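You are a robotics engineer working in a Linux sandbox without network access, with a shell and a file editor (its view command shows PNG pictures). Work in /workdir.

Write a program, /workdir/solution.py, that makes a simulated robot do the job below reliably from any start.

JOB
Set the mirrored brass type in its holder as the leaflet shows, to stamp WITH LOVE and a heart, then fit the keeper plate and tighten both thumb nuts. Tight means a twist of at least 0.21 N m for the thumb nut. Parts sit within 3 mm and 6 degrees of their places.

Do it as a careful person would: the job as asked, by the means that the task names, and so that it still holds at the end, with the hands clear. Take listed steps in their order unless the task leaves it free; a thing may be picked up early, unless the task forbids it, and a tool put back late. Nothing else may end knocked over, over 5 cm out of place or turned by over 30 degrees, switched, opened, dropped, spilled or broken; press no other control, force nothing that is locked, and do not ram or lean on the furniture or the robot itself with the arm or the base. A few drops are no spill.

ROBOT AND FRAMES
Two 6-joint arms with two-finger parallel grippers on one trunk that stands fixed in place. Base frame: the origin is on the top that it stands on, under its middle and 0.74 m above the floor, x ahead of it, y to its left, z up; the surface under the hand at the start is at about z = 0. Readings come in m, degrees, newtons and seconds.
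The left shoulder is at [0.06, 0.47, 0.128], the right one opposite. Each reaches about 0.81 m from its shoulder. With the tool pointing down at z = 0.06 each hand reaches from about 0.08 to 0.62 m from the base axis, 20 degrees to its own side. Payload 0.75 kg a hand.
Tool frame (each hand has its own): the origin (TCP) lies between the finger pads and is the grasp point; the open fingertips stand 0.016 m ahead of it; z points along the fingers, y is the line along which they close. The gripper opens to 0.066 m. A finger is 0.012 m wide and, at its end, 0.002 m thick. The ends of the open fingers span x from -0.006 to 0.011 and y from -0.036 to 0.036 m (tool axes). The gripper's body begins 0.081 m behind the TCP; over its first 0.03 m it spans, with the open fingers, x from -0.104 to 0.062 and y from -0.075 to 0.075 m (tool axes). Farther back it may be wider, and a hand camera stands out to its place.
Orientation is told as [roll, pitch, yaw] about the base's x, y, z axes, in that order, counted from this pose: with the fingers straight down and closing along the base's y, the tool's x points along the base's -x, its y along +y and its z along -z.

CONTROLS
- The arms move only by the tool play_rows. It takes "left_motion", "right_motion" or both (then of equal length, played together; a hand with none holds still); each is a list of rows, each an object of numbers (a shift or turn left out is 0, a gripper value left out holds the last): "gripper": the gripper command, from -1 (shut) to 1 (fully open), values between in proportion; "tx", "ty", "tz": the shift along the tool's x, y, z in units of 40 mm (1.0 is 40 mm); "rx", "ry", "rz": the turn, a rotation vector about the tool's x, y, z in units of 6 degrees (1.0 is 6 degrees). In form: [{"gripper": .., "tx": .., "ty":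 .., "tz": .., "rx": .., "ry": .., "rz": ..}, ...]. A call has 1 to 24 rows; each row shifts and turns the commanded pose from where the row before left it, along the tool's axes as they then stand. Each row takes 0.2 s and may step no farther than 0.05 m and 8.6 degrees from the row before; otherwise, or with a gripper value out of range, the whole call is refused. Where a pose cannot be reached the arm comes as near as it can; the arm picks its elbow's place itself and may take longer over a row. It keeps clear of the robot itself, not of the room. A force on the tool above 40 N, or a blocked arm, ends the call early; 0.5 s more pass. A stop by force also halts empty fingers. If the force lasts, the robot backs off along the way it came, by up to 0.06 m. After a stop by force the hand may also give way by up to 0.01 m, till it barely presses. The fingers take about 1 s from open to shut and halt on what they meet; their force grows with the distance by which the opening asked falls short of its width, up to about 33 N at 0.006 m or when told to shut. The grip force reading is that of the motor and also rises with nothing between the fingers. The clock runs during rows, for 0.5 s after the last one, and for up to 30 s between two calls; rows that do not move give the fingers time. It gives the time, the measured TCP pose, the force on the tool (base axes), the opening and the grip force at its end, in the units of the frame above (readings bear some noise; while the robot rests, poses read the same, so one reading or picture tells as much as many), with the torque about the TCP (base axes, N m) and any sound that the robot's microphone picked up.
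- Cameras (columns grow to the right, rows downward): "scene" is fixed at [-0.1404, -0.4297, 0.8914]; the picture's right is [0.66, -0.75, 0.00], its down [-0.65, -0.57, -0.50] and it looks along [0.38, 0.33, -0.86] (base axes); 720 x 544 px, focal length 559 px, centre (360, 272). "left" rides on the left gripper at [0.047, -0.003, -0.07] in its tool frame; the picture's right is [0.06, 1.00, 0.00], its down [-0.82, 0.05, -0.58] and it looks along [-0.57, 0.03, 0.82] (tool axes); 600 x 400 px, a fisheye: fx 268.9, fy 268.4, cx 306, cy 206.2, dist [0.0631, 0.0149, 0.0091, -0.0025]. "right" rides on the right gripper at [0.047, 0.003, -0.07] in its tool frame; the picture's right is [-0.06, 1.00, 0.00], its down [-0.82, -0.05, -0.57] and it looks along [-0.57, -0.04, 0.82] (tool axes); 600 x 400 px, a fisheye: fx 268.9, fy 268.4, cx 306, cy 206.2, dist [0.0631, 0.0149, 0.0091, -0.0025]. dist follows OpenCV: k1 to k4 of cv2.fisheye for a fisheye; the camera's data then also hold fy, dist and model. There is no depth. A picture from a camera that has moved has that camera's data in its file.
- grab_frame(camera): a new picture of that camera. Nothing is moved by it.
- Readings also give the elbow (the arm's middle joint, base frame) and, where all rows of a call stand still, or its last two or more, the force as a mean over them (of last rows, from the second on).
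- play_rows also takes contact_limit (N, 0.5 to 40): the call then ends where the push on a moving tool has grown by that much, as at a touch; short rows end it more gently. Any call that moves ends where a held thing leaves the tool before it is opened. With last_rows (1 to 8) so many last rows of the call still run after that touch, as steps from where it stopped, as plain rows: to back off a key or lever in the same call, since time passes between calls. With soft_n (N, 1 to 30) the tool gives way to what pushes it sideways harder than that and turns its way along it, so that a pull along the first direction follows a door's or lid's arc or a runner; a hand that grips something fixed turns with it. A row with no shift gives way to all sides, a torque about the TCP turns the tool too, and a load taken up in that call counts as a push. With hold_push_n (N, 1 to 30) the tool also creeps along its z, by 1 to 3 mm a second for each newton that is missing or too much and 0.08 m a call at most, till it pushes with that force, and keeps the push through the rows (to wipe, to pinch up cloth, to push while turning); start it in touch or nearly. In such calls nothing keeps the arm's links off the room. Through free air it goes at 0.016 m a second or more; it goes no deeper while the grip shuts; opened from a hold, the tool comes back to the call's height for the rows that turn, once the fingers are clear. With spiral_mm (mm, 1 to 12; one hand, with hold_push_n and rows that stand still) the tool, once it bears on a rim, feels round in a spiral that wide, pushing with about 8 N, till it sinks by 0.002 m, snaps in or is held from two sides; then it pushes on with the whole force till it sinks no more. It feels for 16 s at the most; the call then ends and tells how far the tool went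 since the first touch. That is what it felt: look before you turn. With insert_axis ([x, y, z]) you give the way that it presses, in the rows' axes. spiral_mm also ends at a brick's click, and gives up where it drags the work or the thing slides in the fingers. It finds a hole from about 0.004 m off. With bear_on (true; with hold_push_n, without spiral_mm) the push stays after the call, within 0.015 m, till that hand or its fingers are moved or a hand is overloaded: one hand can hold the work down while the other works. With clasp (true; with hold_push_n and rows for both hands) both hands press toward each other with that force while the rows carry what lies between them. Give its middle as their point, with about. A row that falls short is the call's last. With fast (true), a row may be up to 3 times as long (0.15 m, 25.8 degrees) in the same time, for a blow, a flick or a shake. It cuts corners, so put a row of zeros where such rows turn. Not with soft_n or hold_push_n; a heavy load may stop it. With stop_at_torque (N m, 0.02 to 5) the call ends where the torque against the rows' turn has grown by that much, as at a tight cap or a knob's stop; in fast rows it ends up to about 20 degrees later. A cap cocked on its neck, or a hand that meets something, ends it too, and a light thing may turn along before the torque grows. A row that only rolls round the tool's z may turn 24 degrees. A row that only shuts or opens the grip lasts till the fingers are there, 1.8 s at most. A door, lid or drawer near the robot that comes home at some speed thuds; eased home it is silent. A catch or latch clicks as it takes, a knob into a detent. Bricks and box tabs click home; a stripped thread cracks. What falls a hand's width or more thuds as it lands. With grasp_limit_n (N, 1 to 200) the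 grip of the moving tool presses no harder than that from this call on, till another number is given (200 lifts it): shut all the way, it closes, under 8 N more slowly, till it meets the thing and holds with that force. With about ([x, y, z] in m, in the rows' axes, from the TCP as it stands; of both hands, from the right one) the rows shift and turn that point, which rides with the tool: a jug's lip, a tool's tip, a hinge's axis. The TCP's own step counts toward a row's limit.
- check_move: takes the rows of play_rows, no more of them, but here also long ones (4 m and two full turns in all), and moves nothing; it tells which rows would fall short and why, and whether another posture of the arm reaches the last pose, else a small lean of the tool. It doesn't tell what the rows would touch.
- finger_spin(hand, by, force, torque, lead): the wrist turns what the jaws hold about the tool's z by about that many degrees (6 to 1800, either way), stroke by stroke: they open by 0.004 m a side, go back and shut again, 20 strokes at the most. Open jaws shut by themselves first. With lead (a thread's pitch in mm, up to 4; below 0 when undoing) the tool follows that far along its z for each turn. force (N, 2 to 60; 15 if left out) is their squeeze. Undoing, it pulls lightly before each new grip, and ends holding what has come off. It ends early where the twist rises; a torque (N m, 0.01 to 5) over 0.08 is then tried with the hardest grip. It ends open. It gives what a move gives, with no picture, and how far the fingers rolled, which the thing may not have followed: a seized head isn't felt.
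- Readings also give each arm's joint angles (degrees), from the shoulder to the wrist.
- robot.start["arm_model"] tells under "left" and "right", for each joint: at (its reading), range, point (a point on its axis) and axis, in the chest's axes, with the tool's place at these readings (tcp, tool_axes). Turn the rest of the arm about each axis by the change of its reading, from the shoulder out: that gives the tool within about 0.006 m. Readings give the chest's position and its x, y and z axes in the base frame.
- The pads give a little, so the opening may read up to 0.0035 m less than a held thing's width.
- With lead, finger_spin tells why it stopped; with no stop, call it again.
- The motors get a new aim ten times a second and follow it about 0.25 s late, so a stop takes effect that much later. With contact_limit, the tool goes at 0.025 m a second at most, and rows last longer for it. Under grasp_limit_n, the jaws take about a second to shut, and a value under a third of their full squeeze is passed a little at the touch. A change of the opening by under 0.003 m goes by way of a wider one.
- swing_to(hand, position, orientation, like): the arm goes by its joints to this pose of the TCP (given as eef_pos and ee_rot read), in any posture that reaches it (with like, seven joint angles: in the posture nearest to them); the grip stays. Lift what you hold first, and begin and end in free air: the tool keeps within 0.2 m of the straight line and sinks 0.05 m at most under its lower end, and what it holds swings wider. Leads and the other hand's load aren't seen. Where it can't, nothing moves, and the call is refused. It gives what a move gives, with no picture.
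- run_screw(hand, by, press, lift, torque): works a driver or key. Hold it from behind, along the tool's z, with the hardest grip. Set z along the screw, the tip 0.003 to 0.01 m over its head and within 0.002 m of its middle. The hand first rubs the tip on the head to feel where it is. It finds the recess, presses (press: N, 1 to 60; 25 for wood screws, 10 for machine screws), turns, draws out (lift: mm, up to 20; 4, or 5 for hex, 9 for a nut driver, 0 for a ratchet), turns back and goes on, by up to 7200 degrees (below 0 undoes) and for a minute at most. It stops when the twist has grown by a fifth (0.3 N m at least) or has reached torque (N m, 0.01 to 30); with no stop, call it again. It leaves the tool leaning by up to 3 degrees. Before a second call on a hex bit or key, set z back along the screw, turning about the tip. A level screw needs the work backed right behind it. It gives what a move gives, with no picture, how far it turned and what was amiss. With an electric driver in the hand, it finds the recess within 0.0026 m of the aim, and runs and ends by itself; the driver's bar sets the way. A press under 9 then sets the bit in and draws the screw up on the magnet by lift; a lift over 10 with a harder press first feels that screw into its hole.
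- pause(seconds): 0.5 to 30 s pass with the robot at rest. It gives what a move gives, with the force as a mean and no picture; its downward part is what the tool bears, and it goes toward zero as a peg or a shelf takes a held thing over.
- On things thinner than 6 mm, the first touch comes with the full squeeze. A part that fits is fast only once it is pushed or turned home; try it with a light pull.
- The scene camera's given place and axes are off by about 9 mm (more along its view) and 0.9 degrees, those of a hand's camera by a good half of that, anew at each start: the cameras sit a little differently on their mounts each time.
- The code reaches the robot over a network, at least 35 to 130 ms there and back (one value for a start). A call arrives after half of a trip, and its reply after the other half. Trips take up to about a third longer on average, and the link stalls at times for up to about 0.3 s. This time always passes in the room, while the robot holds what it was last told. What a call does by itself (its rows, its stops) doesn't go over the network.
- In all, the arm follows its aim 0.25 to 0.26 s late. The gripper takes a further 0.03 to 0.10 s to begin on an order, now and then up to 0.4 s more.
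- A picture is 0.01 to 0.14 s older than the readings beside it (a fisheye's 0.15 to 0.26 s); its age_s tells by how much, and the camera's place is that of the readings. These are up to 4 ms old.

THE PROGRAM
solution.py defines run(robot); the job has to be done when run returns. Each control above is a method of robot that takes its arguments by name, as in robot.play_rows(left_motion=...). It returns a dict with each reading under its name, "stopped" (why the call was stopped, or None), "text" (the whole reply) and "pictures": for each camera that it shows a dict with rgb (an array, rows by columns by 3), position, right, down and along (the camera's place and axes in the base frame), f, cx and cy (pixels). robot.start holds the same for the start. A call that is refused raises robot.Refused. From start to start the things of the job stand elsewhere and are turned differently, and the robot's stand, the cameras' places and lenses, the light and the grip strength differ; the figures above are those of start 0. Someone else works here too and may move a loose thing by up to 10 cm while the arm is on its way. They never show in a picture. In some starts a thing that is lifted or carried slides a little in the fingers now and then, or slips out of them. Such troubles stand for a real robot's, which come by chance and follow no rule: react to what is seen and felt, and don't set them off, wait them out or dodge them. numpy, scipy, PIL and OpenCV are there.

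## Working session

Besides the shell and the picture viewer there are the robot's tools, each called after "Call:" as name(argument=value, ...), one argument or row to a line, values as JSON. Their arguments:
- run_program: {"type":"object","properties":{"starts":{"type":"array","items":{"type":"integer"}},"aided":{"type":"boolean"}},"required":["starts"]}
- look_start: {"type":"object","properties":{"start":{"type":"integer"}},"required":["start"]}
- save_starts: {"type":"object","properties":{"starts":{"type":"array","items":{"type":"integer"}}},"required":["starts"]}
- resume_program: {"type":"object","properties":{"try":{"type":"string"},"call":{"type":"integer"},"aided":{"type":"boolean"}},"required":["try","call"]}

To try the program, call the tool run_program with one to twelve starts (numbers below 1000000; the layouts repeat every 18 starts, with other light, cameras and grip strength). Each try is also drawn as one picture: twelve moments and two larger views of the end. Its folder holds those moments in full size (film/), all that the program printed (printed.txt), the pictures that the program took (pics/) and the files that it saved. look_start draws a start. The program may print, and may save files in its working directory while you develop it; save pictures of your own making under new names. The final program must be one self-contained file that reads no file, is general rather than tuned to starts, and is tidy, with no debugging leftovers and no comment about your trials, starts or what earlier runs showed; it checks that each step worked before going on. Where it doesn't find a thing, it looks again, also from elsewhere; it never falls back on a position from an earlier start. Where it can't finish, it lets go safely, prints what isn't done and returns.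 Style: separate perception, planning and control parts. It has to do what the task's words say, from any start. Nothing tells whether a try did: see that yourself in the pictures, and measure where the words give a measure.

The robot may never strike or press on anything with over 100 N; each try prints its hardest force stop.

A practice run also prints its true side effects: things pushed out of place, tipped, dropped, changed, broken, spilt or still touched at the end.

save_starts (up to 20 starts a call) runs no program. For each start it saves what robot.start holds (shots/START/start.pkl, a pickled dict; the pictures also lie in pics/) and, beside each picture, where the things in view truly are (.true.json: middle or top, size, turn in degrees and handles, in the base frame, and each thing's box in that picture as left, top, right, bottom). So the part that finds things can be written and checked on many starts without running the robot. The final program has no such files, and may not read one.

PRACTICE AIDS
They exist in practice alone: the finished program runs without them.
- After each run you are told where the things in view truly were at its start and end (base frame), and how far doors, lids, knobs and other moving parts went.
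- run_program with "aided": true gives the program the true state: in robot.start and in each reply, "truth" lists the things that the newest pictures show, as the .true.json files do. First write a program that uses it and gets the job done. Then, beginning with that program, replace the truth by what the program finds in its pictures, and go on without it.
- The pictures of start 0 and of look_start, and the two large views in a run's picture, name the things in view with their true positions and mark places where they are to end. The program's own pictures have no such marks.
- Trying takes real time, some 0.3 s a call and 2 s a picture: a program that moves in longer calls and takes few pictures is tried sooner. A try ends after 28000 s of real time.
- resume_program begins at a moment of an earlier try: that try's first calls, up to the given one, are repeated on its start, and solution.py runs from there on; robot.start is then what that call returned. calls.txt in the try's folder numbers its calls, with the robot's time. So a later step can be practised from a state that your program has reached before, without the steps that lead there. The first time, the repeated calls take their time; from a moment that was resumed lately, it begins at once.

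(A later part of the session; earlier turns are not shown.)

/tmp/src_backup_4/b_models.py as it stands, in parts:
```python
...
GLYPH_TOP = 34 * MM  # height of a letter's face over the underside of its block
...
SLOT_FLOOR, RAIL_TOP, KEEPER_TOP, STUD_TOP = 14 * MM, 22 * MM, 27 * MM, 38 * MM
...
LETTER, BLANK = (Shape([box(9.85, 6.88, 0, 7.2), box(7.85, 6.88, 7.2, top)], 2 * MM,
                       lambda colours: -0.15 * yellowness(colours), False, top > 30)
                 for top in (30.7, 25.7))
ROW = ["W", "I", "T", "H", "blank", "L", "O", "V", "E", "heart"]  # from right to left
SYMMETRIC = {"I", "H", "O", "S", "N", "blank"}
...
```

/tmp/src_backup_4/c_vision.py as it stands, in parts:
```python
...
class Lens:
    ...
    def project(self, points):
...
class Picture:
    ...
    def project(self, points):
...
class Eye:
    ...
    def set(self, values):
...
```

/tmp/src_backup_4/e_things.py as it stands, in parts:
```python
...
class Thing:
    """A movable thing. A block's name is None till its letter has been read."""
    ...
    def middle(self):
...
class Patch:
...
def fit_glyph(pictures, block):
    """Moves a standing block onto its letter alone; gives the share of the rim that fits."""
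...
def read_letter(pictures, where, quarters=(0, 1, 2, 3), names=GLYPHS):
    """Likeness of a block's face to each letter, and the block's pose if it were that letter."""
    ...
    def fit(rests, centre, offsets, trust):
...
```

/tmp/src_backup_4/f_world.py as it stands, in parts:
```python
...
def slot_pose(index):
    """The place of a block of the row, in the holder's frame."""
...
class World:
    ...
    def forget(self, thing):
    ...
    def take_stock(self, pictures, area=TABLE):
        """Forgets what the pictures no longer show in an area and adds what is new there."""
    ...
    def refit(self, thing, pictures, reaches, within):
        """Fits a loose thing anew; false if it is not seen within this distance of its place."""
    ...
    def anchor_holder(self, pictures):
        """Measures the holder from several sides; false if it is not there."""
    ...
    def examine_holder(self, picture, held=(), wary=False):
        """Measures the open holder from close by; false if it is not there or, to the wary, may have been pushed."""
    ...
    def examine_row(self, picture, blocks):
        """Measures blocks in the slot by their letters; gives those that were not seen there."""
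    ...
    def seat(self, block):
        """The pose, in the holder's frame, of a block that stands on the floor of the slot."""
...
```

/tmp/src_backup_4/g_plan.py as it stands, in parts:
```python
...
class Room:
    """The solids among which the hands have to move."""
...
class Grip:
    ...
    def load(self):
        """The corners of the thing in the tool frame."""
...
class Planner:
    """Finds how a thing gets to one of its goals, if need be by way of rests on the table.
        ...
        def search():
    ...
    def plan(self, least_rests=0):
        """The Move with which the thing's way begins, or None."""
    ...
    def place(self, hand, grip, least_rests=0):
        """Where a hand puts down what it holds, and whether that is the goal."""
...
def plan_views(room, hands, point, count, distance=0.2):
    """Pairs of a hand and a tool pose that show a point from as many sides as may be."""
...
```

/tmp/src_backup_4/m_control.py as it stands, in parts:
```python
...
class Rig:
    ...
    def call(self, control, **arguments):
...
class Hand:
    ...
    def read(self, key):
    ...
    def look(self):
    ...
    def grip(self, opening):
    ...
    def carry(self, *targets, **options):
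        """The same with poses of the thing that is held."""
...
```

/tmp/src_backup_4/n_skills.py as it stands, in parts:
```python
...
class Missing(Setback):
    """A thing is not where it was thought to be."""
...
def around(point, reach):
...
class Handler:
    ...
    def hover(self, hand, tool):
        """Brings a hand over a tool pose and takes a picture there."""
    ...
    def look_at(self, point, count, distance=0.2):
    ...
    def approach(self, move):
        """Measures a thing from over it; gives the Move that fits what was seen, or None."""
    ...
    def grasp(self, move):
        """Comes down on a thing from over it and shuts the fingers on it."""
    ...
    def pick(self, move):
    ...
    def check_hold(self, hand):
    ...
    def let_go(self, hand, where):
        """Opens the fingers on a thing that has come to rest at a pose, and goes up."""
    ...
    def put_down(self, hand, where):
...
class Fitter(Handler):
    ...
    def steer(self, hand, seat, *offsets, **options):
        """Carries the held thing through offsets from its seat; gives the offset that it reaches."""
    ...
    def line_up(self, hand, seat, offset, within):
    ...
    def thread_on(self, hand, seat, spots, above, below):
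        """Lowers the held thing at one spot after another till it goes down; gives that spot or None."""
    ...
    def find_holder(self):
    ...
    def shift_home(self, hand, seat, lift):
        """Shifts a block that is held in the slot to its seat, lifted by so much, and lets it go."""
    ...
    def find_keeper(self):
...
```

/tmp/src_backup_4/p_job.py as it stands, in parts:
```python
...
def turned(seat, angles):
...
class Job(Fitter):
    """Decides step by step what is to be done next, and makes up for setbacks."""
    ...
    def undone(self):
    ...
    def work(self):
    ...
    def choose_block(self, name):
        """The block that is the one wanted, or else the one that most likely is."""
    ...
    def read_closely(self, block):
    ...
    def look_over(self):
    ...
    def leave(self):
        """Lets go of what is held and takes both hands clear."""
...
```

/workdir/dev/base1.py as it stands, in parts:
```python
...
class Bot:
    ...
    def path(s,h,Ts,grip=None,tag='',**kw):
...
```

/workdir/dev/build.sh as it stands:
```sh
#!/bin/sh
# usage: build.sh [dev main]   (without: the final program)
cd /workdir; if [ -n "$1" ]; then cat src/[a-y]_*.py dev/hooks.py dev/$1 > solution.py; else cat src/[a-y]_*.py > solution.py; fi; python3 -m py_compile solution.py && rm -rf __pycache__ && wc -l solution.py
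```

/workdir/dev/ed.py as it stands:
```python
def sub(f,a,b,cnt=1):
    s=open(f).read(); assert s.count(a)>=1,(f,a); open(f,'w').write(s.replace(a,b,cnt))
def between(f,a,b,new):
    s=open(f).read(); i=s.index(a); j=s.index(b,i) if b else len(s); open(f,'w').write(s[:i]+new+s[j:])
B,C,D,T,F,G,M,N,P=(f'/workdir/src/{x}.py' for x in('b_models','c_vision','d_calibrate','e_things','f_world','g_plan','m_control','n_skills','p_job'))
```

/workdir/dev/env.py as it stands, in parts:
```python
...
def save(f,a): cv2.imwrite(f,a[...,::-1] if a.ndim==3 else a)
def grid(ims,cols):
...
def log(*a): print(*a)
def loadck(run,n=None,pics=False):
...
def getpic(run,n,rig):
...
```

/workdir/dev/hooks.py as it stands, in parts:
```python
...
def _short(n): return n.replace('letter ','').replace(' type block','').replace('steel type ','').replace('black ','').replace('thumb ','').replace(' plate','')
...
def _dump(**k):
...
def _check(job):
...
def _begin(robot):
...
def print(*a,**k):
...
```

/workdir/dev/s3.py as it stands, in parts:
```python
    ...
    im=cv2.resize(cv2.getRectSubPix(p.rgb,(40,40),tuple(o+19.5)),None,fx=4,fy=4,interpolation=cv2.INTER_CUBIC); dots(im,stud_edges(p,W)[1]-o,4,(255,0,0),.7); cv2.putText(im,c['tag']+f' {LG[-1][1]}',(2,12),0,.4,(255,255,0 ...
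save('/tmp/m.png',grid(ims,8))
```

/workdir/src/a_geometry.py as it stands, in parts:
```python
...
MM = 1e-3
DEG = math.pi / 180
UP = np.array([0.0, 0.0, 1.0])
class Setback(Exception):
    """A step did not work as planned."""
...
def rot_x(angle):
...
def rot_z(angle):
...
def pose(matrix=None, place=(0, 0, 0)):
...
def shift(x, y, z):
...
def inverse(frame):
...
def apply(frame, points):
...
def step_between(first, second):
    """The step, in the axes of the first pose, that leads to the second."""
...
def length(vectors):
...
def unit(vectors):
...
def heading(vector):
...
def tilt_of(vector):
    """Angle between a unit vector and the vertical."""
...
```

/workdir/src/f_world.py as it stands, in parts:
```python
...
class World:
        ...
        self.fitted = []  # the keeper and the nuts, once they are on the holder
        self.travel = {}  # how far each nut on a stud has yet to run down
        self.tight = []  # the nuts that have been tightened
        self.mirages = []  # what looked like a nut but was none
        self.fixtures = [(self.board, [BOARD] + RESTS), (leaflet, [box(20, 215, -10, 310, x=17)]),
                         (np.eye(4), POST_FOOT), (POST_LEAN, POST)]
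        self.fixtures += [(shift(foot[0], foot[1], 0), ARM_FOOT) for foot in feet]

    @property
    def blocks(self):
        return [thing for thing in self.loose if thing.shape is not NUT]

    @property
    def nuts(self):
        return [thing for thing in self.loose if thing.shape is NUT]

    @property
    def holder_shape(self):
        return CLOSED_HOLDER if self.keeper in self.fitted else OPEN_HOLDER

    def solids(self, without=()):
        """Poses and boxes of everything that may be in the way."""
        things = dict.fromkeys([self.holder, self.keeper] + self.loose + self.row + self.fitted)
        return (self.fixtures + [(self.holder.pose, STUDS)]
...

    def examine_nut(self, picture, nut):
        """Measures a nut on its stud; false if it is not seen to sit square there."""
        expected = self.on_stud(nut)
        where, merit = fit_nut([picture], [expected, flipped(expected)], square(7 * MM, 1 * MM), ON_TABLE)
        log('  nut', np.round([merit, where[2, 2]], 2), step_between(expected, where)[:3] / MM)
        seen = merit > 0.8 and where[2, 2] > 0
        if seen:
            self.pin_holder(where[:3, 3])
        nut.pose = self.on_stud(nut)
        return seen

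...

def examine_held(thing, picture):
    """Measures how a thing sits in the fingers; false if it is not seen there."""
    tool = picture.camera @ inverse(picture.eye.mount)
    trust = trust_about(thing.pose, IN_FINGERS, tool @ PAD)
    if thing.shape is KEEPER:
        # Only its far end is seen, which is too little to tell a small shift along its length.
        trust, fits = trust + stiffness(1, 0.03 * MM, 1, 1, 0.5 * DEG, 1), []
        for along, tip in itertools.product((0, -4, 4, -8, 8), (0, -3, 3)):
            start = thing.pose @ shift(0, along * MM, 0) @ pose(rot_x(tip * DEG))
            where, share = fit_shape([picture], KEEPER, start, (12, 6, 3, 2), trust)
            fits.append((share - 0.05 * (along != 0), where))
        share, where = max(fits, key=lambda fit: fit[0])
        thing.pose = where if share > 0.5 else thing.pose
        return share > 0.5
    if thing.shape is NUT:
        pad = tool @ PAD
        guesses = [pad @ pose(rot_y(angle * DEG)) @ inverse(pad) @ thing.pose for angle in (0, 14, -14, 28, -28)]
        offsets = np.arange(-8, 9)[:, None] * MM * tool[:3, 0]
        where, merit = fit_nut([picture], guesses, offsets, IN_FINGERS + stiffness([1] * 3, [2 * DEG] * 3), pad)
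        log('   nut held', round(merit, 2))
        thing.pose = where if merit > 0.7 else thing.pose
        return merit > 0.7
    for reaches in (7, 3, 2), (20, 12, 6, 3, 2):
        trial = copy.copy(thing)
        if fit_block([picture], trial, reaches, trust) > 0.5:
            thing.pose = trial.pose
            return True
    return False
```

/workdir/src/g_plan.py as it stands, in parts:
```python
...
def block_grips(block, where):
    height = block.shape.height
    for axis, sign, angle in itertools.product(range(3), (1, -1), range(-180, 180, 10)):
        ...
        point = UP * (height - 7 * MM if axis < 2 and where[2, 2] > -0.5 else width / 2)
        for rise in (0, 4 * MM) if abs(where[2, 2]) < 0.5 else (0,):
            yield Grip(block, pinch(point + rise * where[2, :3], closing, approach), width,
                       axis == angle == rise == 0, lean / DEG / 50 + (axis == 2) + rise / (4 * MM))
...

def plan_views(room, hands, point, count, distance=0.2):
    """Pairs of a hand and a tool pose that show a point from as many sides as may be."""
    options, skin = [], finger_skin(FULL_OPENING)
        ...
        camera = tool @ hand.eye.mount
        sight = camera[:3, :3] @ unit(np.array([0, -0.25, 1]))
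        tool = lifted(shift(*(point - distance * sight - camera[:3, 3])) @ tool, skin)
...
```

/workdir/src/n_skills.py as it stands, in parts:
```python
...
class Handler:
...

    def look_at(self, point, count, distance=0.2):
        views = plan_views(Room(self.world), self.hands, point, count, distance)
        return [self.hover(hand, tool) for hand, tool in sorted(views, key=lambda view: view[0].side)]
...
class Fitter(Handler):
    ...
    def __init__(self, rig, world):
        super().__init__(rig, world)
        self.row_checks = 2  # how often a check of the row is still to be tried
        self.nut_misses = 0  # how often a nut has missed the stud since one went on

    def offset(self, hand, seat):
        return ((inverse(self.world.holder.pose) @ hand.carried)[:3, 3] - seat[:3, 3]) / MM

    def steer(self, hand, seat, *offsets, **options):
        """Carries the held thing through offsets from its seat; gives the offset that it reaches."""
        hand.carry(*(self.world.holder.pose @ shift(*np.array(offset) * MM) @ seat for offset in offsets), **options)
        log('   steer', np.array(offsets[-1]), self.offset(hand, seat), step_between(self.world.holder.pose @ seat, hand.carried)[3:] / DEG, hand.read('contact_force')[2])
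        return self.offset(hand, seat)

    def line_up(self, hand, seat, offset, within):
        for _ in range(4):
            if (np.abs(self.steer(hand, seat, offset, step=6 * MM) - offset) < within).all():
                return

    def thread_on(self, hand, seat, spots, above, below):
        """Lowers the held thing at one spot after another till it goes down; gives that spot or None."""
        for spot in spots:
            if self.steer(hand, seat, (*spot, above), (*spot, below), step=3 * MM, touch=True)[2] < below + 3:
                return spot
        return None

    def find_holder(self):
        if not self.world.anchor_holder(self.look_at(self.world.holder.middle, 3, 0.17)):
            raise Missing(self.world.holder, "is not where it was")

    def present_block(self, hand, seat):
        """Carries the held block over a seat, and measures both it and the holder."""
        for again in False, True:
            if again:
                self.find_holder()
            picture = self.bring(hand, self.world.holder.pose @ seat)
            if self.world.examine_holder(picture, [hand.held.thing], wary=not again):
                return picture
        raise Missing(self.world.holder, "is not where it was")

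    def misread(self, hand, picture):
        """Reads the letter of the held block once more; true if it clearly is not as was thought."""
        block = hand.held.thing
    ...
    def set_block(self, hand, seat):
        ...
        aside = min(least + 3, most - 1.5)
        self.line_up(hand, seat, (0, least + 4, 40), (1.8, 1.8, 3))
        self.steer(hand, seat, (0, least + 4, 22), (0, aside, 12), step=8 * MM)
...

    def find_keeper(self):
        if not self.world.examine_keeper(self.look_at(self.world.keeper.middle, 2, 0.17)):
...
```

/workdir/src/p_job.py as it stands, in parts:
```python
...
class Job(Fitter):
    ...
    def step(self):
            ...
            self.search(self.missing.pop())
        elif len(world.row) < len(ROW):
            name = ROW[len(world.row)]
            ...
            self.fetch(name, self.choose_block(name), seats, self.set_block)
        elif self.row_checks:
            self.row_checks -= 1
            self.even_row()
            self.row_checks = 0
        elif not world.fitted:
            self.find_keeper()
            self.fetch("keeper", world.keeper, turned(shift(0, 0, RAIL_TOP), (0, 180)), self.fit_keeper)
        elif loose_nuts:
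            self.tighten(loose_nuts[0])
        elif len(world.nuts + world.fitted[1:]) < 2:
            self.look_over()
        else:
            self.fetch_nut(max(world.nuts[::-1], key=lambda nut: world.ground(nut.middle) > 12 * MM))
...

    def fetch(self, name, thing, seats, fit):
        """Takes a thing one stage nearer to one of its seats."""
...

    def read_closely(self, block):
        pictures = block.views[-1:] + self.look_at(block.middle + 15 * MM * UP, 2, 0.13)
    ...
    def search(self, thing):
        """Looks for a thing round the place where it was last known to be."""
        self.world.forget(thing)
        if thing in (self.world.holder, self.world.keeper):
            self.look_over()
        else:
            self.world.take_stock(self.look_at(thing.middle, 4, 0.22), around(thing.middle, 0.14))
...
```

```bash
cd /workdir; grep -E "misses" runs/032_start*/log.txt | sed -e 's/runs.032_start//' -e 's/.log.txt//' -e 's/ t=.*misses//' | head -40; sed -n 60,90p dev/env.py; cat dev/s4.py
```

```text
74:[425 -0.3 - -1.3 0.4 - -0.3 -0.6 -0.6 -1.0 -
74:[425 -0.1 - -1.0 0.6 - -0.1 -0.3 -0.6 -1.0 -
74:[452 -0.2 - -0.7 0.5 - -0.3 -0.5 -0.8 -1.2 -
74:[452 -0.2 - -1.0 0.4 - -0.3 -0.4 -0.8 -1.2 -
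75:[271 -0.5 -0.5 -0.7 -0.6 - -0.9 -1.5 -0.8 -1.0 0.1
75:[271 -0.5 -0.6 -0.6 -0.4 - -0.9 -1.4 -0.8 -1.1 0.3
75:[297 -0.4 -0.7 -0.8 -0.6 - -1.0 -1.6 -1.0 -1.2 -0.2
75:[297 -0.1 -0.5 -0.6 -0.4 - -0.9 -1.5 -1.0 -1.1 -0.1
76:[276 1.1 0.5 0.2 0.5 - -0.2 -0.9 -0.2 -0.1 0.5
76:[314 0.9 0.4 0.0 0.3 - -0.3 -1.1 -0.7 0.1 -0.4
76:[314 0.5 0.3 -0.3 -0.1 - -0.8 -1.0 -0.9 -0.8 -
77:[360 -0.5 -0.9 -1.3 -1.6 - -2.1 -2.5 -2.9 -3.4 -3.6
77:[360 -0.1 -0.5 -0.9 -1.0 - -1.7 -2.1 -2.7 -3.1 -3.4
77:[374 -0.4 -0.8 -1.2 -0.4 - -0.8 -1.3 -1.6 -2.1 -2.3
77:[374 -0.2 -0.6 -1.0 -0.2 - -0.8 -1.3 -1.6 -2.1 -
77:[389 -0.5 -1.0 -1.3 -1.2 - -1.7 0.1 -0.3 -0.7 -1.0
77:[389 -0.1 -0.4 -0.9 -0.8 - -1.5 0.2 -0.1 -0.6 -1.6
77:[414 -0.9 -1.2 -1.7 -2.0 - -2.5 -0.9 -1.2 -1.6 -1.8
77:[414 -0.3 -0.8 -1.3 -1.5 - -2.3 -0.7 -1.0 -1.5 -1.7
77:[427 -1.1 -1.4 -0.3 -0.3 - -1.0 -0.8 -1.0 -1.4 -1.5
77:[427 -0.4 -0.9 0.2 -0.1 - -0.9 -0.7 -1.0 -1.5 -1.8
78:[404 -0.1 -0.5 -1.1 -1.1 - 0.3 0.3 0.2 -0.3 0.6
78:[404 -0.1 -0.5 -0.9 -0.9 - 0.6 0.4 0.2 -0.3 0.5
78:[431 -0.3 -0.7 -1.0 -1.2 - 0.4 0.3 0.1 -0.2 0.4
80:[223 0.8 0.3 0.5 0.2 - -0.4 -0.9 0.0 -0.3 0.4
80:[223 0.8 0.4 0.5 0.1 - -0.5 -1.0 -0.2 -0.5 0.1
80:[248 0.5 0.2 0.3 0.0 - -0.5 -0.9 -0.1 -0.4 0.4
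80:[248 0.6 0.1 0.2 -0.1 - -0.6 -1.1 -0.5 -0.8 0.0
81:[318 -0.1 -0.6 -0.2 -0.3 - -1.0 -1.0 -0.7 -0.7 0.2
81:[318 0.0 -0.5 0.0 -0.2 - -0.6 -0.8 -0.6 -0.7 0.3
81:[343 0.9 0.5 0.7 0.6 - -0.2 -0.2 0.1 0.1 0.6
81:[343 1.1 0.6 0.8 0.6 - -0.2 -0.2 -0.0 -0.0 0.6
82:[444 -0.0 -0.7 -1.0 -0.6 - -1.3 -0.2 -0.5 -0.9 -0.0
82:[444 0.1 -0.4 -0.8 -0.5 - -1.2 -0.0 -0.5 -0.9 0.0
82:[469 -1.3 -1.7 -2.1 -2.2 - -2.5 -1.6 -1.9 -2.2 -1.3
82:[469 -1.0 -1.6 -2.1 -2.0 - -2.8 -1.6 -1.9 -2.2 -1.2
82:[482 -1.2 -0.6 -0.9 -1.3 - -1.9 -1.5 -1.7 -2.0 -1.0
82:[482 -1.0 -0.6 -1.0 -1.3 - -1.9 -1.7 -2.0 -2.2 -1.4
83:[273 -0.4 -0.8 -1.2 -0.5 - 0.1 0.3 -0.1 -0.3 -0.1
83:[273 - -0.6 -1.0 -0.4 - 0.4 0.4 0.0 -0.3 0.1
_h=open('/workdir/dev/hooks.py').read(); exec(_h[_h.index('def _restore'):_h.index('def _begin')])
def log(*a): print(*a)
def loadck(run,n=None,pics=False):
    "rig, world (at the last checkpoint <= n), pictures"
    D=pickle.load(open(f'/workdir/runs/{run}/dump.pkl','rb')); CK=pickle.load(open(f'/workdir/runs/{run}/ck.pkl','rb'))
    class R: start=D['start']
    rig=Rig(R); w=_restore(CK[max([k for k in CK if n is None or k<=n] or [min(CK)])],rig.hands)
    if (rig.hands[0].eye.balance==1).all():
        P=[getpic(run,p[0],rig) for p in D['pics'][:22]]
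        for h in rig.hands: h.eye.fit_balance([p for p in P if p.eye is h.eye])
    return rig,w
def getpic(run,n,rig):
    D=pickle.load(open(f'/workdir/runs/{run}/dump.pkl','rb')); i=[p[0] for p in D['pics']].index(n); _,h,q,w,_=D['pics'][i]
    F=sorted(glob.glob(f'/workdir/runs/{run}/pics/*_{h}.png'),key=lambda f:int(os.path.basename(f).split('_')[0])); own=[p[0] for p in D['pics'] if p[1]==h]
    f=F[len(F)-len(own)+own.index(n)]; p=Picture(cv2.imread(f)[...,::-1],rig.hands[h=='right'].eye,q,w); p.cover_fingers(); p.n=n; return p
# anchor_holder on recorded row checks; wary test on recorded block presentations
exec(open('/workdir/dev/env.py').read())
for d in sorted(glob.glob('/workdir/runs/031_*')):
    run=os.path.basename(d); L=open(d+'/log.txt').read().split('\n'); D=pickle.load(open(d+'/dump.pkl','rb')); ns=[p[0] for p in D['pics']]
    n=int([l for l in L if 'misses' in l][0][1:].split()[0]); rig,w=loadck(run,n); i=ns.index(n); print(run,end=' ')
    w.anchor_holder([getpic(run,k,rig) for k in ns[i-1:i+1]])
```

```bash
cd /workdir; cat > dev/r1.py <<'E'
# why letters are unseen in row checks
exec(open('/workdir/dev/env.py').read())
_log=log; log=lambda *a:None
ims=[]
for d in sorted(glob.glob('/workdir/runs/03[12]_*')):
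    run=os.path.basename(d); L=open(d+'/log.txt').read().split('\n'); D=pickle.load(open(d+'/dump.pkl','rb')); ns=[p[0] for p in D['pics']]
    M=[l for l in L if 'misses' in l and l.split('misses')[1].split().count('-')>1]
    if not M: continue
    n=int(M[0][1:].split()[0]); rig,w=loadck(run,n); i=ns.index(n)
    for k in ns[i-1:i+1]:
        p=getpic(run,k,rig); w.examine_holder(p); out=[]
        for b in w.row:
            if b.shape is not LETTER: continue
            up=w.holder.pose@w.seat(b); lk,wh=read_letter([p],up,(0,),[b.name])[b.name]; t=Thing(LETTER,wh,b.name); out.append(f'{b.name[0]}:{lk:.2f}/{fit_glyph([p],t):.2f}')
        print(run,k,*out)
        c=p.project(apply(w.holder.pose,(0,0,.048))).astype(int); im=p.rgb[max(c[1]-45,0):c[1]+45,max(c[0]-200,0):c[0]+200]; z=np.zeros((90,400,3),np.uint8); z[:im.shape[0],:im.shape[1]]=im; cv2.putText(z,f'{run[4:]}:{k}',(0,10),0,.4,(255,0,0)); ims.append(cv2.resize(z,None,fx=1.6,fy=1.6))
save('/tmp/m.png',grid(ims[:16],2))
E
python3 dev/r1.py
```

```text
031_start54 258 W:0.89/0.93 I:0.98/1.00 T:0.97/1.00 H:0.96/0.96 L:0.97/1.00 O:0.97/1.00 V:0.97/1.00 E:0.83/1.00 h:0.75/0.25
031_start54 260 W:0.88/0.83 I:0.98/0.96 T:0.98/0.94 H:0.97/0.96 L:0.98/0.94 O:0.97/1.00 V:0.97/0.95 E:0.83/0.90 h:0.68/0.05
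031_start56 379 W:0.84/0.96 I:0.98/0.95 T:0.98/0.94 H:0.96/0.98 L:0.97/0.97 O:0.95/1.00 V:0.96/0.97 E:0.84/1.00 h:0.96/0.81
031_start56 381 W:0.89/0.79 I:0.95/0.45 T:0.96/0.92 H:0.96/0.94 L:0.97/0.94 O:0.96/1.00 V:0.96/0.95 E:0.95/0.97 h:0.94/0.67
031_start58 270 W:0.94/0.73 I:0.98/0.83 T:0.98/0.92 H:0.97/0.87 L:0.98/0.80 O:0.98/0.96 V:0.97/0.93 E:0.95/0.70 h:0.97/0.70
031_start58 272 W:0.95/0.64 I:0.97/0.83 T:0.98/0.69 H:0.97/0.79 L:0.97/0.77 O:0.97/0.93 V:0.98/0.90 E:0.91/0.80 h:0.92/0.35
031_start68 250 W:0.38/0.80 I:0.98/1.00 T:0.98/0.97 H:0.97/0.98 L:0.99/0.86 O:0.98/1.00 V:0.99/1.00 E:0.97/0.93 h:0.96/0.85
031_start68 252 W:0.95/0.55 I:0.97/0.96 T:0.98/0.92 H:0.98/0.89 L:0.98/0.97 O:0.98/1.00 V:0.98/1.00 E:0.96/0.89 h:0.96/0.85
031_start71 253 W:0.43/0.00 I:0.47/0.00 T:0.98/0.97 H:0.96/0.83 L:0.98/0.74 O:0.97/1.00 V:0.98/0.95 E:0.97/0.93 h:0.96/0.70
031_start71 255 W:0.61/0.45 I:0.67/0.20 T:0.97/0.94 H:0.97/0.89 L:0.98/0.77 O:0.96/0.96 V:0.98/0.90 E:0.97/0.89 h:0.97/0.89
031_start73 223 W:0.85/0.95 I:0.96/1.00 T:0.96/1.00 H:0.95/0.98 L:0.67/1.00 O:0.96/1.00 V:0.94/0.95 E:0.62/0.60 h:0.29/0.00
031_start73 225 W:0.81/0.68 I:0.95/0.96 T:0.96/0.94 H:0.95/0.92 L:0.53/0.97 O:0.94/1.00 V:0.95/0.95 E:0.91/0.89 h:0.40/0.00
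032_start74 423 W:0.86/0.96 I:0.76/0.45 T:0.99/0.85 H:0.96/0.81 L:0.98/0.83 O:0.97/1.00 V:0.99/1.00 E:0.83/0.93 h:0.90/0.45
032_start74 425 W:0.91/0.85 I:0.82/0.35 T:0.99/0.90 H:0.97/0.91 L:0.98/0.97 O:0.98/1.00 V:0.99/0.88 E:0.90/0.81 h:0.91/0.45
032_start76 312 W:0.91/0.93 I:0.97/1.00 T:0.97/1.00 H:0.96/0.98 L:0.98/0.94 O:0.95/1.00 V:0.94/1.00 E:0.88/0.95 h:0.96/0.85
032_start76 314 W:0.91/0.92 I:0.99/0.96 T:0.98/0.97 H:0.96/0.96 L:0.97/0.97 O:0.97/1.00 V:0.96/1.00 E:0.93/0.91 h:0.92/0.45
032_start77 372 W:0.94/0.80 I:0.97/0.96 T:0.97/1.00 H:0.97/0.94 L:0.99/0.97 O:0.97/1.00 V:0.97/1.00 E:0.94/0.89 h:0.94/0.85
032_start77 374 W:0.95/0.76 I:0.98/0.96 T:0.98/0.94 H:0.96/0.85 L:0.97/0.74 O:0.97/0.85 V:0.97/0.85 E:0.94/0.74 h:0.97/0.48
032_start83 271 W:0.86/0.92 I:0.98/1.00 T:0.97/1.00 H:0.95/0.98 L:0.96/0.97 O:0.96/1.00 V:0.97/1.00 E:0.95/0.98 h:0.94/0.85
032_start83 273 W:0.68/0.43 I:0.98/0.92 T:0.98/0.97 H:0.98/0.91 L:0.98/0.91 O:0.97/1.00 V:0.95/1.00 E:0.96/0.96 h:0.94/0.89
032_start89 245 W:0.15/0.10 I:0.99/0.96 T:0.99/0.94 H:0.97/0.94 L:0.98/0.94 O:0.98/1.00 V:0.97/0.97 E:0.96/0.95 h:0.95/0.70
032_start89 247 W:0.35/0.20 I:0.98/0.96 T:0.98/0.94 H:0.98/0.91 L:0.98/0.94 O:0.97/1.00 V:0.97/0.95 E:0.96/0.91 h:0.95/0.89
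```

View /tmp/m.png

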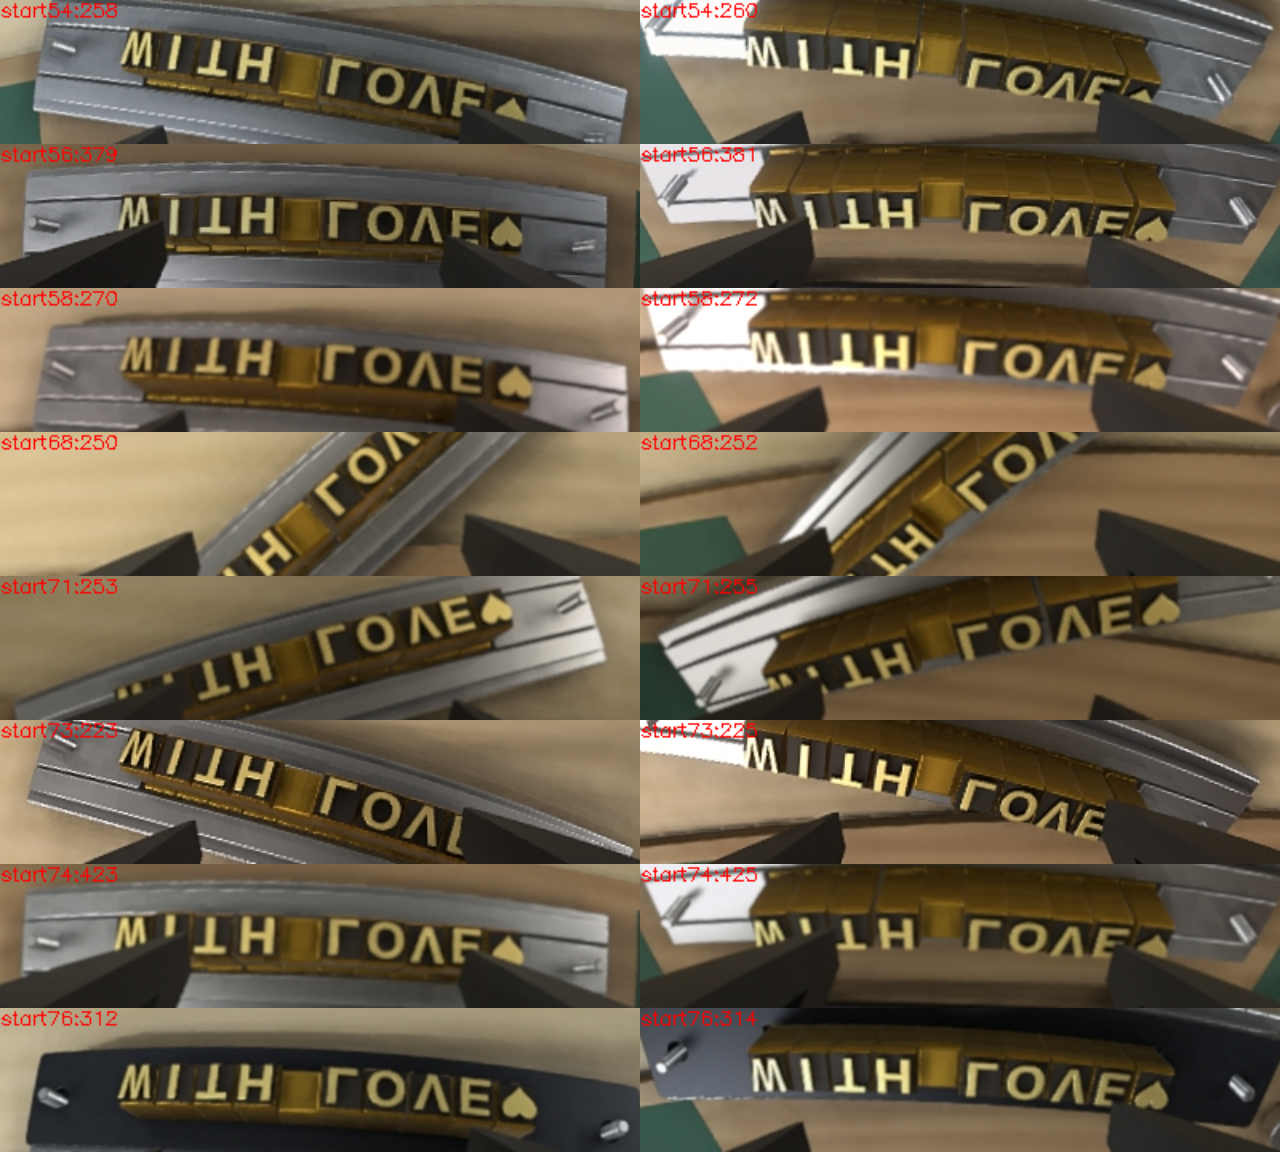

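```bash
cd /workdir; python3 - <<'E'
import re,glob
tot=0;fire=[0,0,0,0]
for f in sorted(glob.glob('/workdir/runs/03[12]_start*/log.txt')):
    if 'start79' in f: continue
    prev=''
    for l in open(f):
        m=re.search(r'\]   row \[(.*?)\] (W:.*)',l)
        if m and 'holder' in prev and re.search(r'\]-?\d',l):
            un=re.findall(r"'(\w+)'",m.group(1)); it=re.findall(r'(\w+):\[([^\]]*)\]',m.group(2)); names=[a for a,_ in it]; tot+=1
            fire[0]+=names[-1] in un; fire[1]+=any(n in un for n in names[-2:]); fire[2]+=any(n in un for n in names[-3:]); fire[3]+=abs(float(it[-1][1].split()[1]))>3
        prev=l
print(tot,fire)
E
cat > /tmp/e.py <<'E'
exec(open('/workdir/dev/ed.py').read())
sub(G,'''def plan_views(room, hands, point, count, distance=0.2):
    """Pairs of a hand and a tool pose that show a point from as many sides as may be."""''','''def plan_views(room, hands, point, count, distance, aim):
    """Pairs of a hand and a tool pose that show a point from as many sides as may be.

    The point appears above the middle of the picture by the aim, which is a share of its distance.
    """''')
sub(G,'unit(np.array([0, -0.25, 1]))','unit(np.array([0, -aim, 1]))')
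sub(G,'''        for rise in (0, 4 * MM) if abs(where[2, 2]) < 0.5 else (0,):
''','''        rises = (0,) if abs(where[2, 2]) > 0.5 else (0, 4) if lean > 12 * DEG else (0, 4, 6)
        for rise in np.array(rises) * MM:
''')
sub(N,'''    def look_at(self, point, count, distance=0.2):
        views = plan_views(Room(self.world), self.hands, point, count, distance)''','''    def look_at(self, point, count, distance, aim=0.25):
        views = plan_views(Room(self.world), self.hands, point, count, distance, aim)''')
between(N,'    def line_up(','    def thread_on(','''    def line_up(self, hand, seat, offset, within):
        for slack in 1, 1, 1, 1.4, 2, 2.4:
            if (np.abs(self.steer(hand, seat, offset, step=6 * MM) - offset) < slack * np.array(within)).all():
                return
        hand.failed.append(self.world.holder.pose @ seat @ hand.held.tool)
        raise Setback(f"the {hand.name} arm does not get the {hand.held.thing.name} into line")

''')
sub(N,'self.row_checks = 2  # how often','self.row_checks = 0  # how often')
between(N,'        self.line_up(hand, seat, (0, least + 4, 40)','    def find_keeper(','''        self.row_checks = 2
        self.line_up(hand, seat, (0, least + 4, 40), (1.8, 1.6, 3))
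        if self.steer(hand, seat, (0, least + 4, 22), (0, aside, 12), step=8 * MM)[2] > 18:
            raise Setback(f"something is in the way of the {block.name}")
        spots = [(x, aside + y) for x, y in ((0, 0), (0, 0), (1, 0), (-1, 0), (0, -1), (2, -1), (-2, -1), (0, -2))]
        if self.thread_on(hand, seat, spots, 11.5, 2.3) is None:
            raise Setback(f"the {block.name} does not go into the slot")
        world.row.append(block)
        self.shift_home(hand, seat, 3.5)
        picture = hand.look()
        world.examine_holder(picture)
        unseen = world.examine_row(picture, world.row)
        log('  row', [b.name for b in unseen], *[f"{b.name}:{(world.seat(b)[:2,3]-slot_pose(i)[:2,3])*1e3}{(heading(world.seat(b)[:3,0])/DEG+90)%180-90:.0f}" for i, b in enumerate(world.row)])
        if len(world.row) < len(ROW) and not set(unseen) & set(world.row[-2:]) and abs(world.miss(block)) < 3 * MM:
            self.row_checks = 0

    def stands(self, block):
        """Looks from close by whether a block of the row stands where it is thought to."""
        pictures = self.look_at(block.middle, 2, 0.14)
        if block.shape is BLANK:
            return self.world.refit(block, pictures, (4, 2.5), 4 * MM)
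        return any(not self.world.examine_row(picture, [block]) for picture in pictures)

    def measure_row(self):
        """Gives how far the letters miss their places. Blocks that are far off or have fallen count as loose."""
        world = self.world
        pictures = self.look_at(apply(world.holder.pose, (SLOT_FLOOR + GLYPH_TOP) * UP), 2, 0.14, 0.45)
        if not world.anchor_holder(pictures):
            self.find_holder()
        misses = world.row_misses(pictures)
        for block in world.row[::-1]:
            if (block in misses or self.stands(block)) and abs(world.miss(block)) < 6 * MM:
                break
            log('  POPPED', block.name)
            world.loose.append(world.row.pop())
        if len(world.row) < len(ROW):
            world.take_stock(pictures, around(world.holder.middle, 0.09))
            log('  strays', [(t.name, np.round(apply(inverse(world.holder.pose), t.middle) * 1e3).astype(int).tolist(), round(tilt_of(t.pose[:3, 2]) / DEG)) for t in world.strays])
        return misses

    def even_row(self):
        """Checks the row; blocks that have been pushed along the slot are shifted back."""
        world = self.world
        for _ in range(3):
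            misses = self.measure_row()
            worst = max(misses.values(), key=abs, default=0)
            if abs(worst) < 2.1 * MM or len(world.row) < len(ROW) and world.strays:
                return
            # The block that stands first in the way back takes the others along.
            block = next((block for block in world.row[::-1 if worst > 0 else 1]
                          if misses.get(block, 0) * np.sign(worst) > 1.3 * MM), None)
            moves = block and Planner(world, self.hands, block, []).moves(block.pose, True)
            if not moves:
                break
            hand = moves[0].hand
            picture = self.hover(hand, block.pose @ moves[0].grip.tool)
            world.examine_holder(picture)
            world.examine_row(picture, [block])
            try:
                self.grasp(moves[0])
            except Missing:
                continue
            turn = pose(rot_z(0 if world.seat(block)[0, 0] > 0 else 180 * DEG))
            self.shift_home(hand, slot_pose(world.row.index(block)) @ turn, 0.5)
        print("The row could not be made even.")

''')
sub(F,'''    @property
    def holder_shape(self):''','''    @property
    def strays(self):
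        """The loose blocks that lie on the holder."""
        return [block for block in self.blocks
                if (np.abs(apply(inverse(self.holder.pose), block.middle)[:2]) < (24 * MM, 130 * MM)).all()]

    @property
    def holder_shape(self):''')
sub(F,'''    def examine_nut(self, picture, nut):''','''    def row_misses(self, pictures):
        """How far each letter that these pictures show misses its place."""
        misses = {}
        for picture in pictures:
            if self.examine_holder(picture):
                unseen = self.examine_row(picture, self.row)
                log('  misses', *['-' if b in unseen or b.shape is BLANK else f'{self.miss(b) / MM:.1f}' for b in self.row])
                for block in self.row:
                    if block.shape is LETTER and block not in unseen:
                        misses.setdefault(block, []).append(self.miss(block))
        return {block: np.mean(values) for block, values in misses.items()}

    def examine_nut(self, picture, nut):''')
sub(F,'''

def examine_held(''','''
    def miss(self, block):
        """How far a block of the row stands to the left of its place."""
        return self.seat(block)[1, 3] - slot_pose(self.row.index(block))[1, 3]


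def examine_held(''')
between(P,'        elif len(world.row) < len(ROW):','        elif not world.fitted:','''        elif self.row_checks:
            self.row_checks -= 1
            self.even_row()
            self.row_checks = 0
        elif len(world.row) < len(ROW):
            name = ROW[len(world.row)]
            seats = turned(slot_pose(len(world.row)), (0, 180) if name in SYMMETRIC else (0,))
            if world.strays:
                self.clear_away(max(world.strays, key=lambda block: block.middle[2]), seats)
            else:
                self.fetch(name, self.choose_block(name), seats, self.set_block)
''')
between(P,'    def fetch(self','    def read_closely(','''    def planner(self, thing, seats):
        return Planner(self.world, self.hands, thing, [self.world.holder.pose @ seat for seat in seats])

    def reach_for(self, thing, seats, least_rests=0):
        """Brings a hand over a thing; gives the Move to take it, or None if it has to be planned anew."""
        move = self.planner(thing, seats).plan(least_rests)
        if not move:
            raise Missing(thing, "cannot be taken")
        old = thing.pose
        move = self.approach(move)
        log('approach', thing.name, thing.sure, bool(move), step_between(old, thing.pose)/([MM]*3+[DEG]*3))
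        return move

    def take(self, move, seats, least_rests=0):
        """Picks a thing up; gives where it is to go next, and whether that is one of the seats."""
        self.pick(move)
        where, final = self.planner(move.grip.thing, seats).place(move.hand, move.hand.held, least_rests)
        if where is None:
            move.hand.failed.append(self.origin @ move.grip.tool)
            raise Setback("there is no place for the thing in the hand")
        return where, final

    def fetch(self, name, thing, seats, fit):
        """Takes a thing one stage nearer to one of its seats."""
        if thing is None:
            return self.look_over()
        move = self.reach_for(thing, seats)
        if thing in self.world.blocks and thing.standing and not thing.sure:
            self.read_closely(thing)
        elif move and (thing.name == name or not thing.standing):
            where, final = self.take(move, seats)
            if final:
                fit(move.hand, inverse(self.world.holder.pose) @ where)
            else:
                self.put_down(move.hand, where)

    def clear_away(self, block, seats):
        """Takes a block that has fallen on the holder to a rest on the table."""
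        move = self.reach_for(block, seats, 1)
        if move:
            self.row_checks = 2
            self.put_down(move.hand, self.take(move, seats, 1)[0])

''')
sub(P,'''        self.world.forget(thing)
        if thing in (self.world.holder''','''        self.world.forget(thing)
        if len(self.world.row) < len(ROW) and length(thing.middle - self.world.holder.middle) < 0.14:
            self.row_checks = 2  # it may have fallen on the row
        if thing in (self.world.holder''')
E
python3 /tmp/e.py; grep -n "look_at(" src/*.py | cut -c1-170
```

```text
230 [0, 0, 0, 1]
src/n_skills.py:83:    def look_at(self, point, count, distance, aim=0.25):
src/n_skills.py:226:        if not self.world.anchor_holder(self.look_at(self.world.holder.middle, 3, 0.17)):
src/n_skills.py:290:        pictures = self.look_at(block.middle, 2, 0.14)
src/n_skills.py:298:        pictures = self.look_at(apply(world.holder.pose, (SLOT_FLOOR + GLYPH_TOP) * UP), 2, 0.14, 0.45)
src/n_skills.py:339:        if not self.world.examine_keeper(self.look_at(self.world.keeper.middle, 2, 0.17)):
src/n_skills.py:409:        pictures = self.look_at(nut.middle, 3, 0.13)
src/p_job.py:146:        pictures = block.views[-1:] + self.look_at(block.middle + 15 * MM * UP, 2, 0.13)
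src/p_job.py:171:            self.world.take_stock(self.look_at(thing.middle, 4, 0.22), around(thing.middle, 0.14))
```

```bash
cd /workdir; cat > /tmp/e.py <<'E'
exec(open('/workdir/dev/ed.py').read())
sub(N,'''        for block in world.row[::-1]:
            if (block in misses or self.stands(block)) and abs(world.miss(block)) < 6 * MM:
                break
            log('  POPPED', block.name)
            world.loose.append(world.row.pop())
''','''        for block in world.row[::-1]:
            if world.fitted or (block in misses or self.stands(block)) and abs(world.miss(block)) < 6 * MM:
                break
            log('  POPPED', block.name)
            misses.pop(block, None)
            world.loose.append(world.row.pop())
''')
sub(N,'''            block = next((block for block in world.row[::-1 if worst > 0 else 1]
                          if misses.get(block, 0) * np.sign(worst) > 1.3 * MM), None)
            moves = block and Planner(''','''            block = (max if worst > 0 else min)((b for b in misses if misses[b] * np.sign(worst) > 1.3 * MM),
                                                key=world.row.index)
            moves = Planner(''')
E
python3 /tmp/e.py
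cat > dev/m_h.py <<'E'
# stress test of the row: blocks are dropped over the holder or tipped over in the slot
def _tr(rig):
    r=rig.robot.grab_frame(camera='scene'); _N[0]+=1
    tr=r.get('truth') or []; tr=tr['things'] if isinstance(tr,dict) else tr
    _DATA.setdefault('truth',{})[_N[0]]=tr; Hi=inverse(_W[0].holder.pose); out=[]
    for t in tr:
        p=apply(Hi,t['centre'])
        if 'block' in t['name'] and abs(p[0])<.04 and abs(p[1])<.14: out.append((p[1],f"{_short(t['name'])[:2]}{np.round(p*1e3).astype(int).tolist()}/{t['tilt']}".replace(', ',',')))
    return ' '.join(s for _,s in sorted(out))
_S=int(os.getcwd().split('start')[-1].split('_')[0]); _R=np.random.default_rng(_S); _W=[]
_TODO={int(k):int(v) for k,v in zip((_R.integers(1,4),_R.integers(4,7),_R.integers(7,9)),_R.permutation(4))}
_step=Job.step
def _st(self):
    _check(self); _dump(); _step(self)
Job.step=_st
_sb=Job.set_block
def _s2(self,hand,seat):
    w=self.world; kind=_TODO.get(len(w.row))
    if kind is None: return _sb(self,hand,seat)
    del _TODO[len(w.row)]; log('SCENARIO',kind,len(w.row))
    if kind<3:
        at=[shift(_R.uniform(-.004,.004),_R.uniform(.003,.012),0),shift(_R.uniform(-.003,.003),-_R.uniform(.006,.013),0),shift(_R.uniform(-.014,.014),_R.uniform(-.02,.02),0)][kind]
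        t=w.holder.pose@at@seat@pose(rot_x(_R.uniform(-15,15)*DEG)@rot_z(_R.uniform(-15,15)*DEG*(kind==2)))
        self.hover(hand,t@hand.held.tool); hand.grip(.04); hand.rig.call('pause',seconds=1); hand.grip(0); log('DROPPED',_tr(self.rig)); self.check_hold(hand)
    _sb(self,hand,seat); b=w.row[-1]
    m=Planner(w,self.hands,b,[]).moves(b.pose,True)[0]; self.hover(m.hand,b.pose@m.grip.tool); self.grasp(m); h=m.hand; s=w.seat(b)
    h.carry(w.holder.pose@shift(0,.002,.004)@s); h.carry(w.holder.pose@shift(0,s[1,3]+.009,SLOT_FLOOR+.002)@pose(rot_x(-33*DEG))@shift(0,-s[1,3]-.007,-SLOT_FLOOR)@s,touch=True)
    self.let_go(h,w.holder.pose@s); log('TIPPED',_tr(self.rig))
Job.set_block=_s2
_er=Job.even_row
def _e2(self): log('TRUTH',_tr(self.rig)); _er(self)
Job.even_row=_e2
Job.undone=lambda self:ROW[len(self.world.row):]+['check']*bool(self.row_checks)
def run(robot):
    try:
        rig,world=_begin(robot); _W.append(world); job=Job(rig,world)
        job.work(); job.leave(); log('END',job.undone(),_tr(rig)); print('END',job.undone()); _check(job)
    except Exception: log(traceback.format_exc()); print('EXC')
    _dump()
E
grep -n "^ROW" src/*.py; cd dev; ./build.sh m_h.py
```

```text
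src/b_models.py:147:ROW = ["W", "I", "T", "H", "blank", "L", "O", "V", "E", "heart"]  # from right to left
2872 solution.py
```

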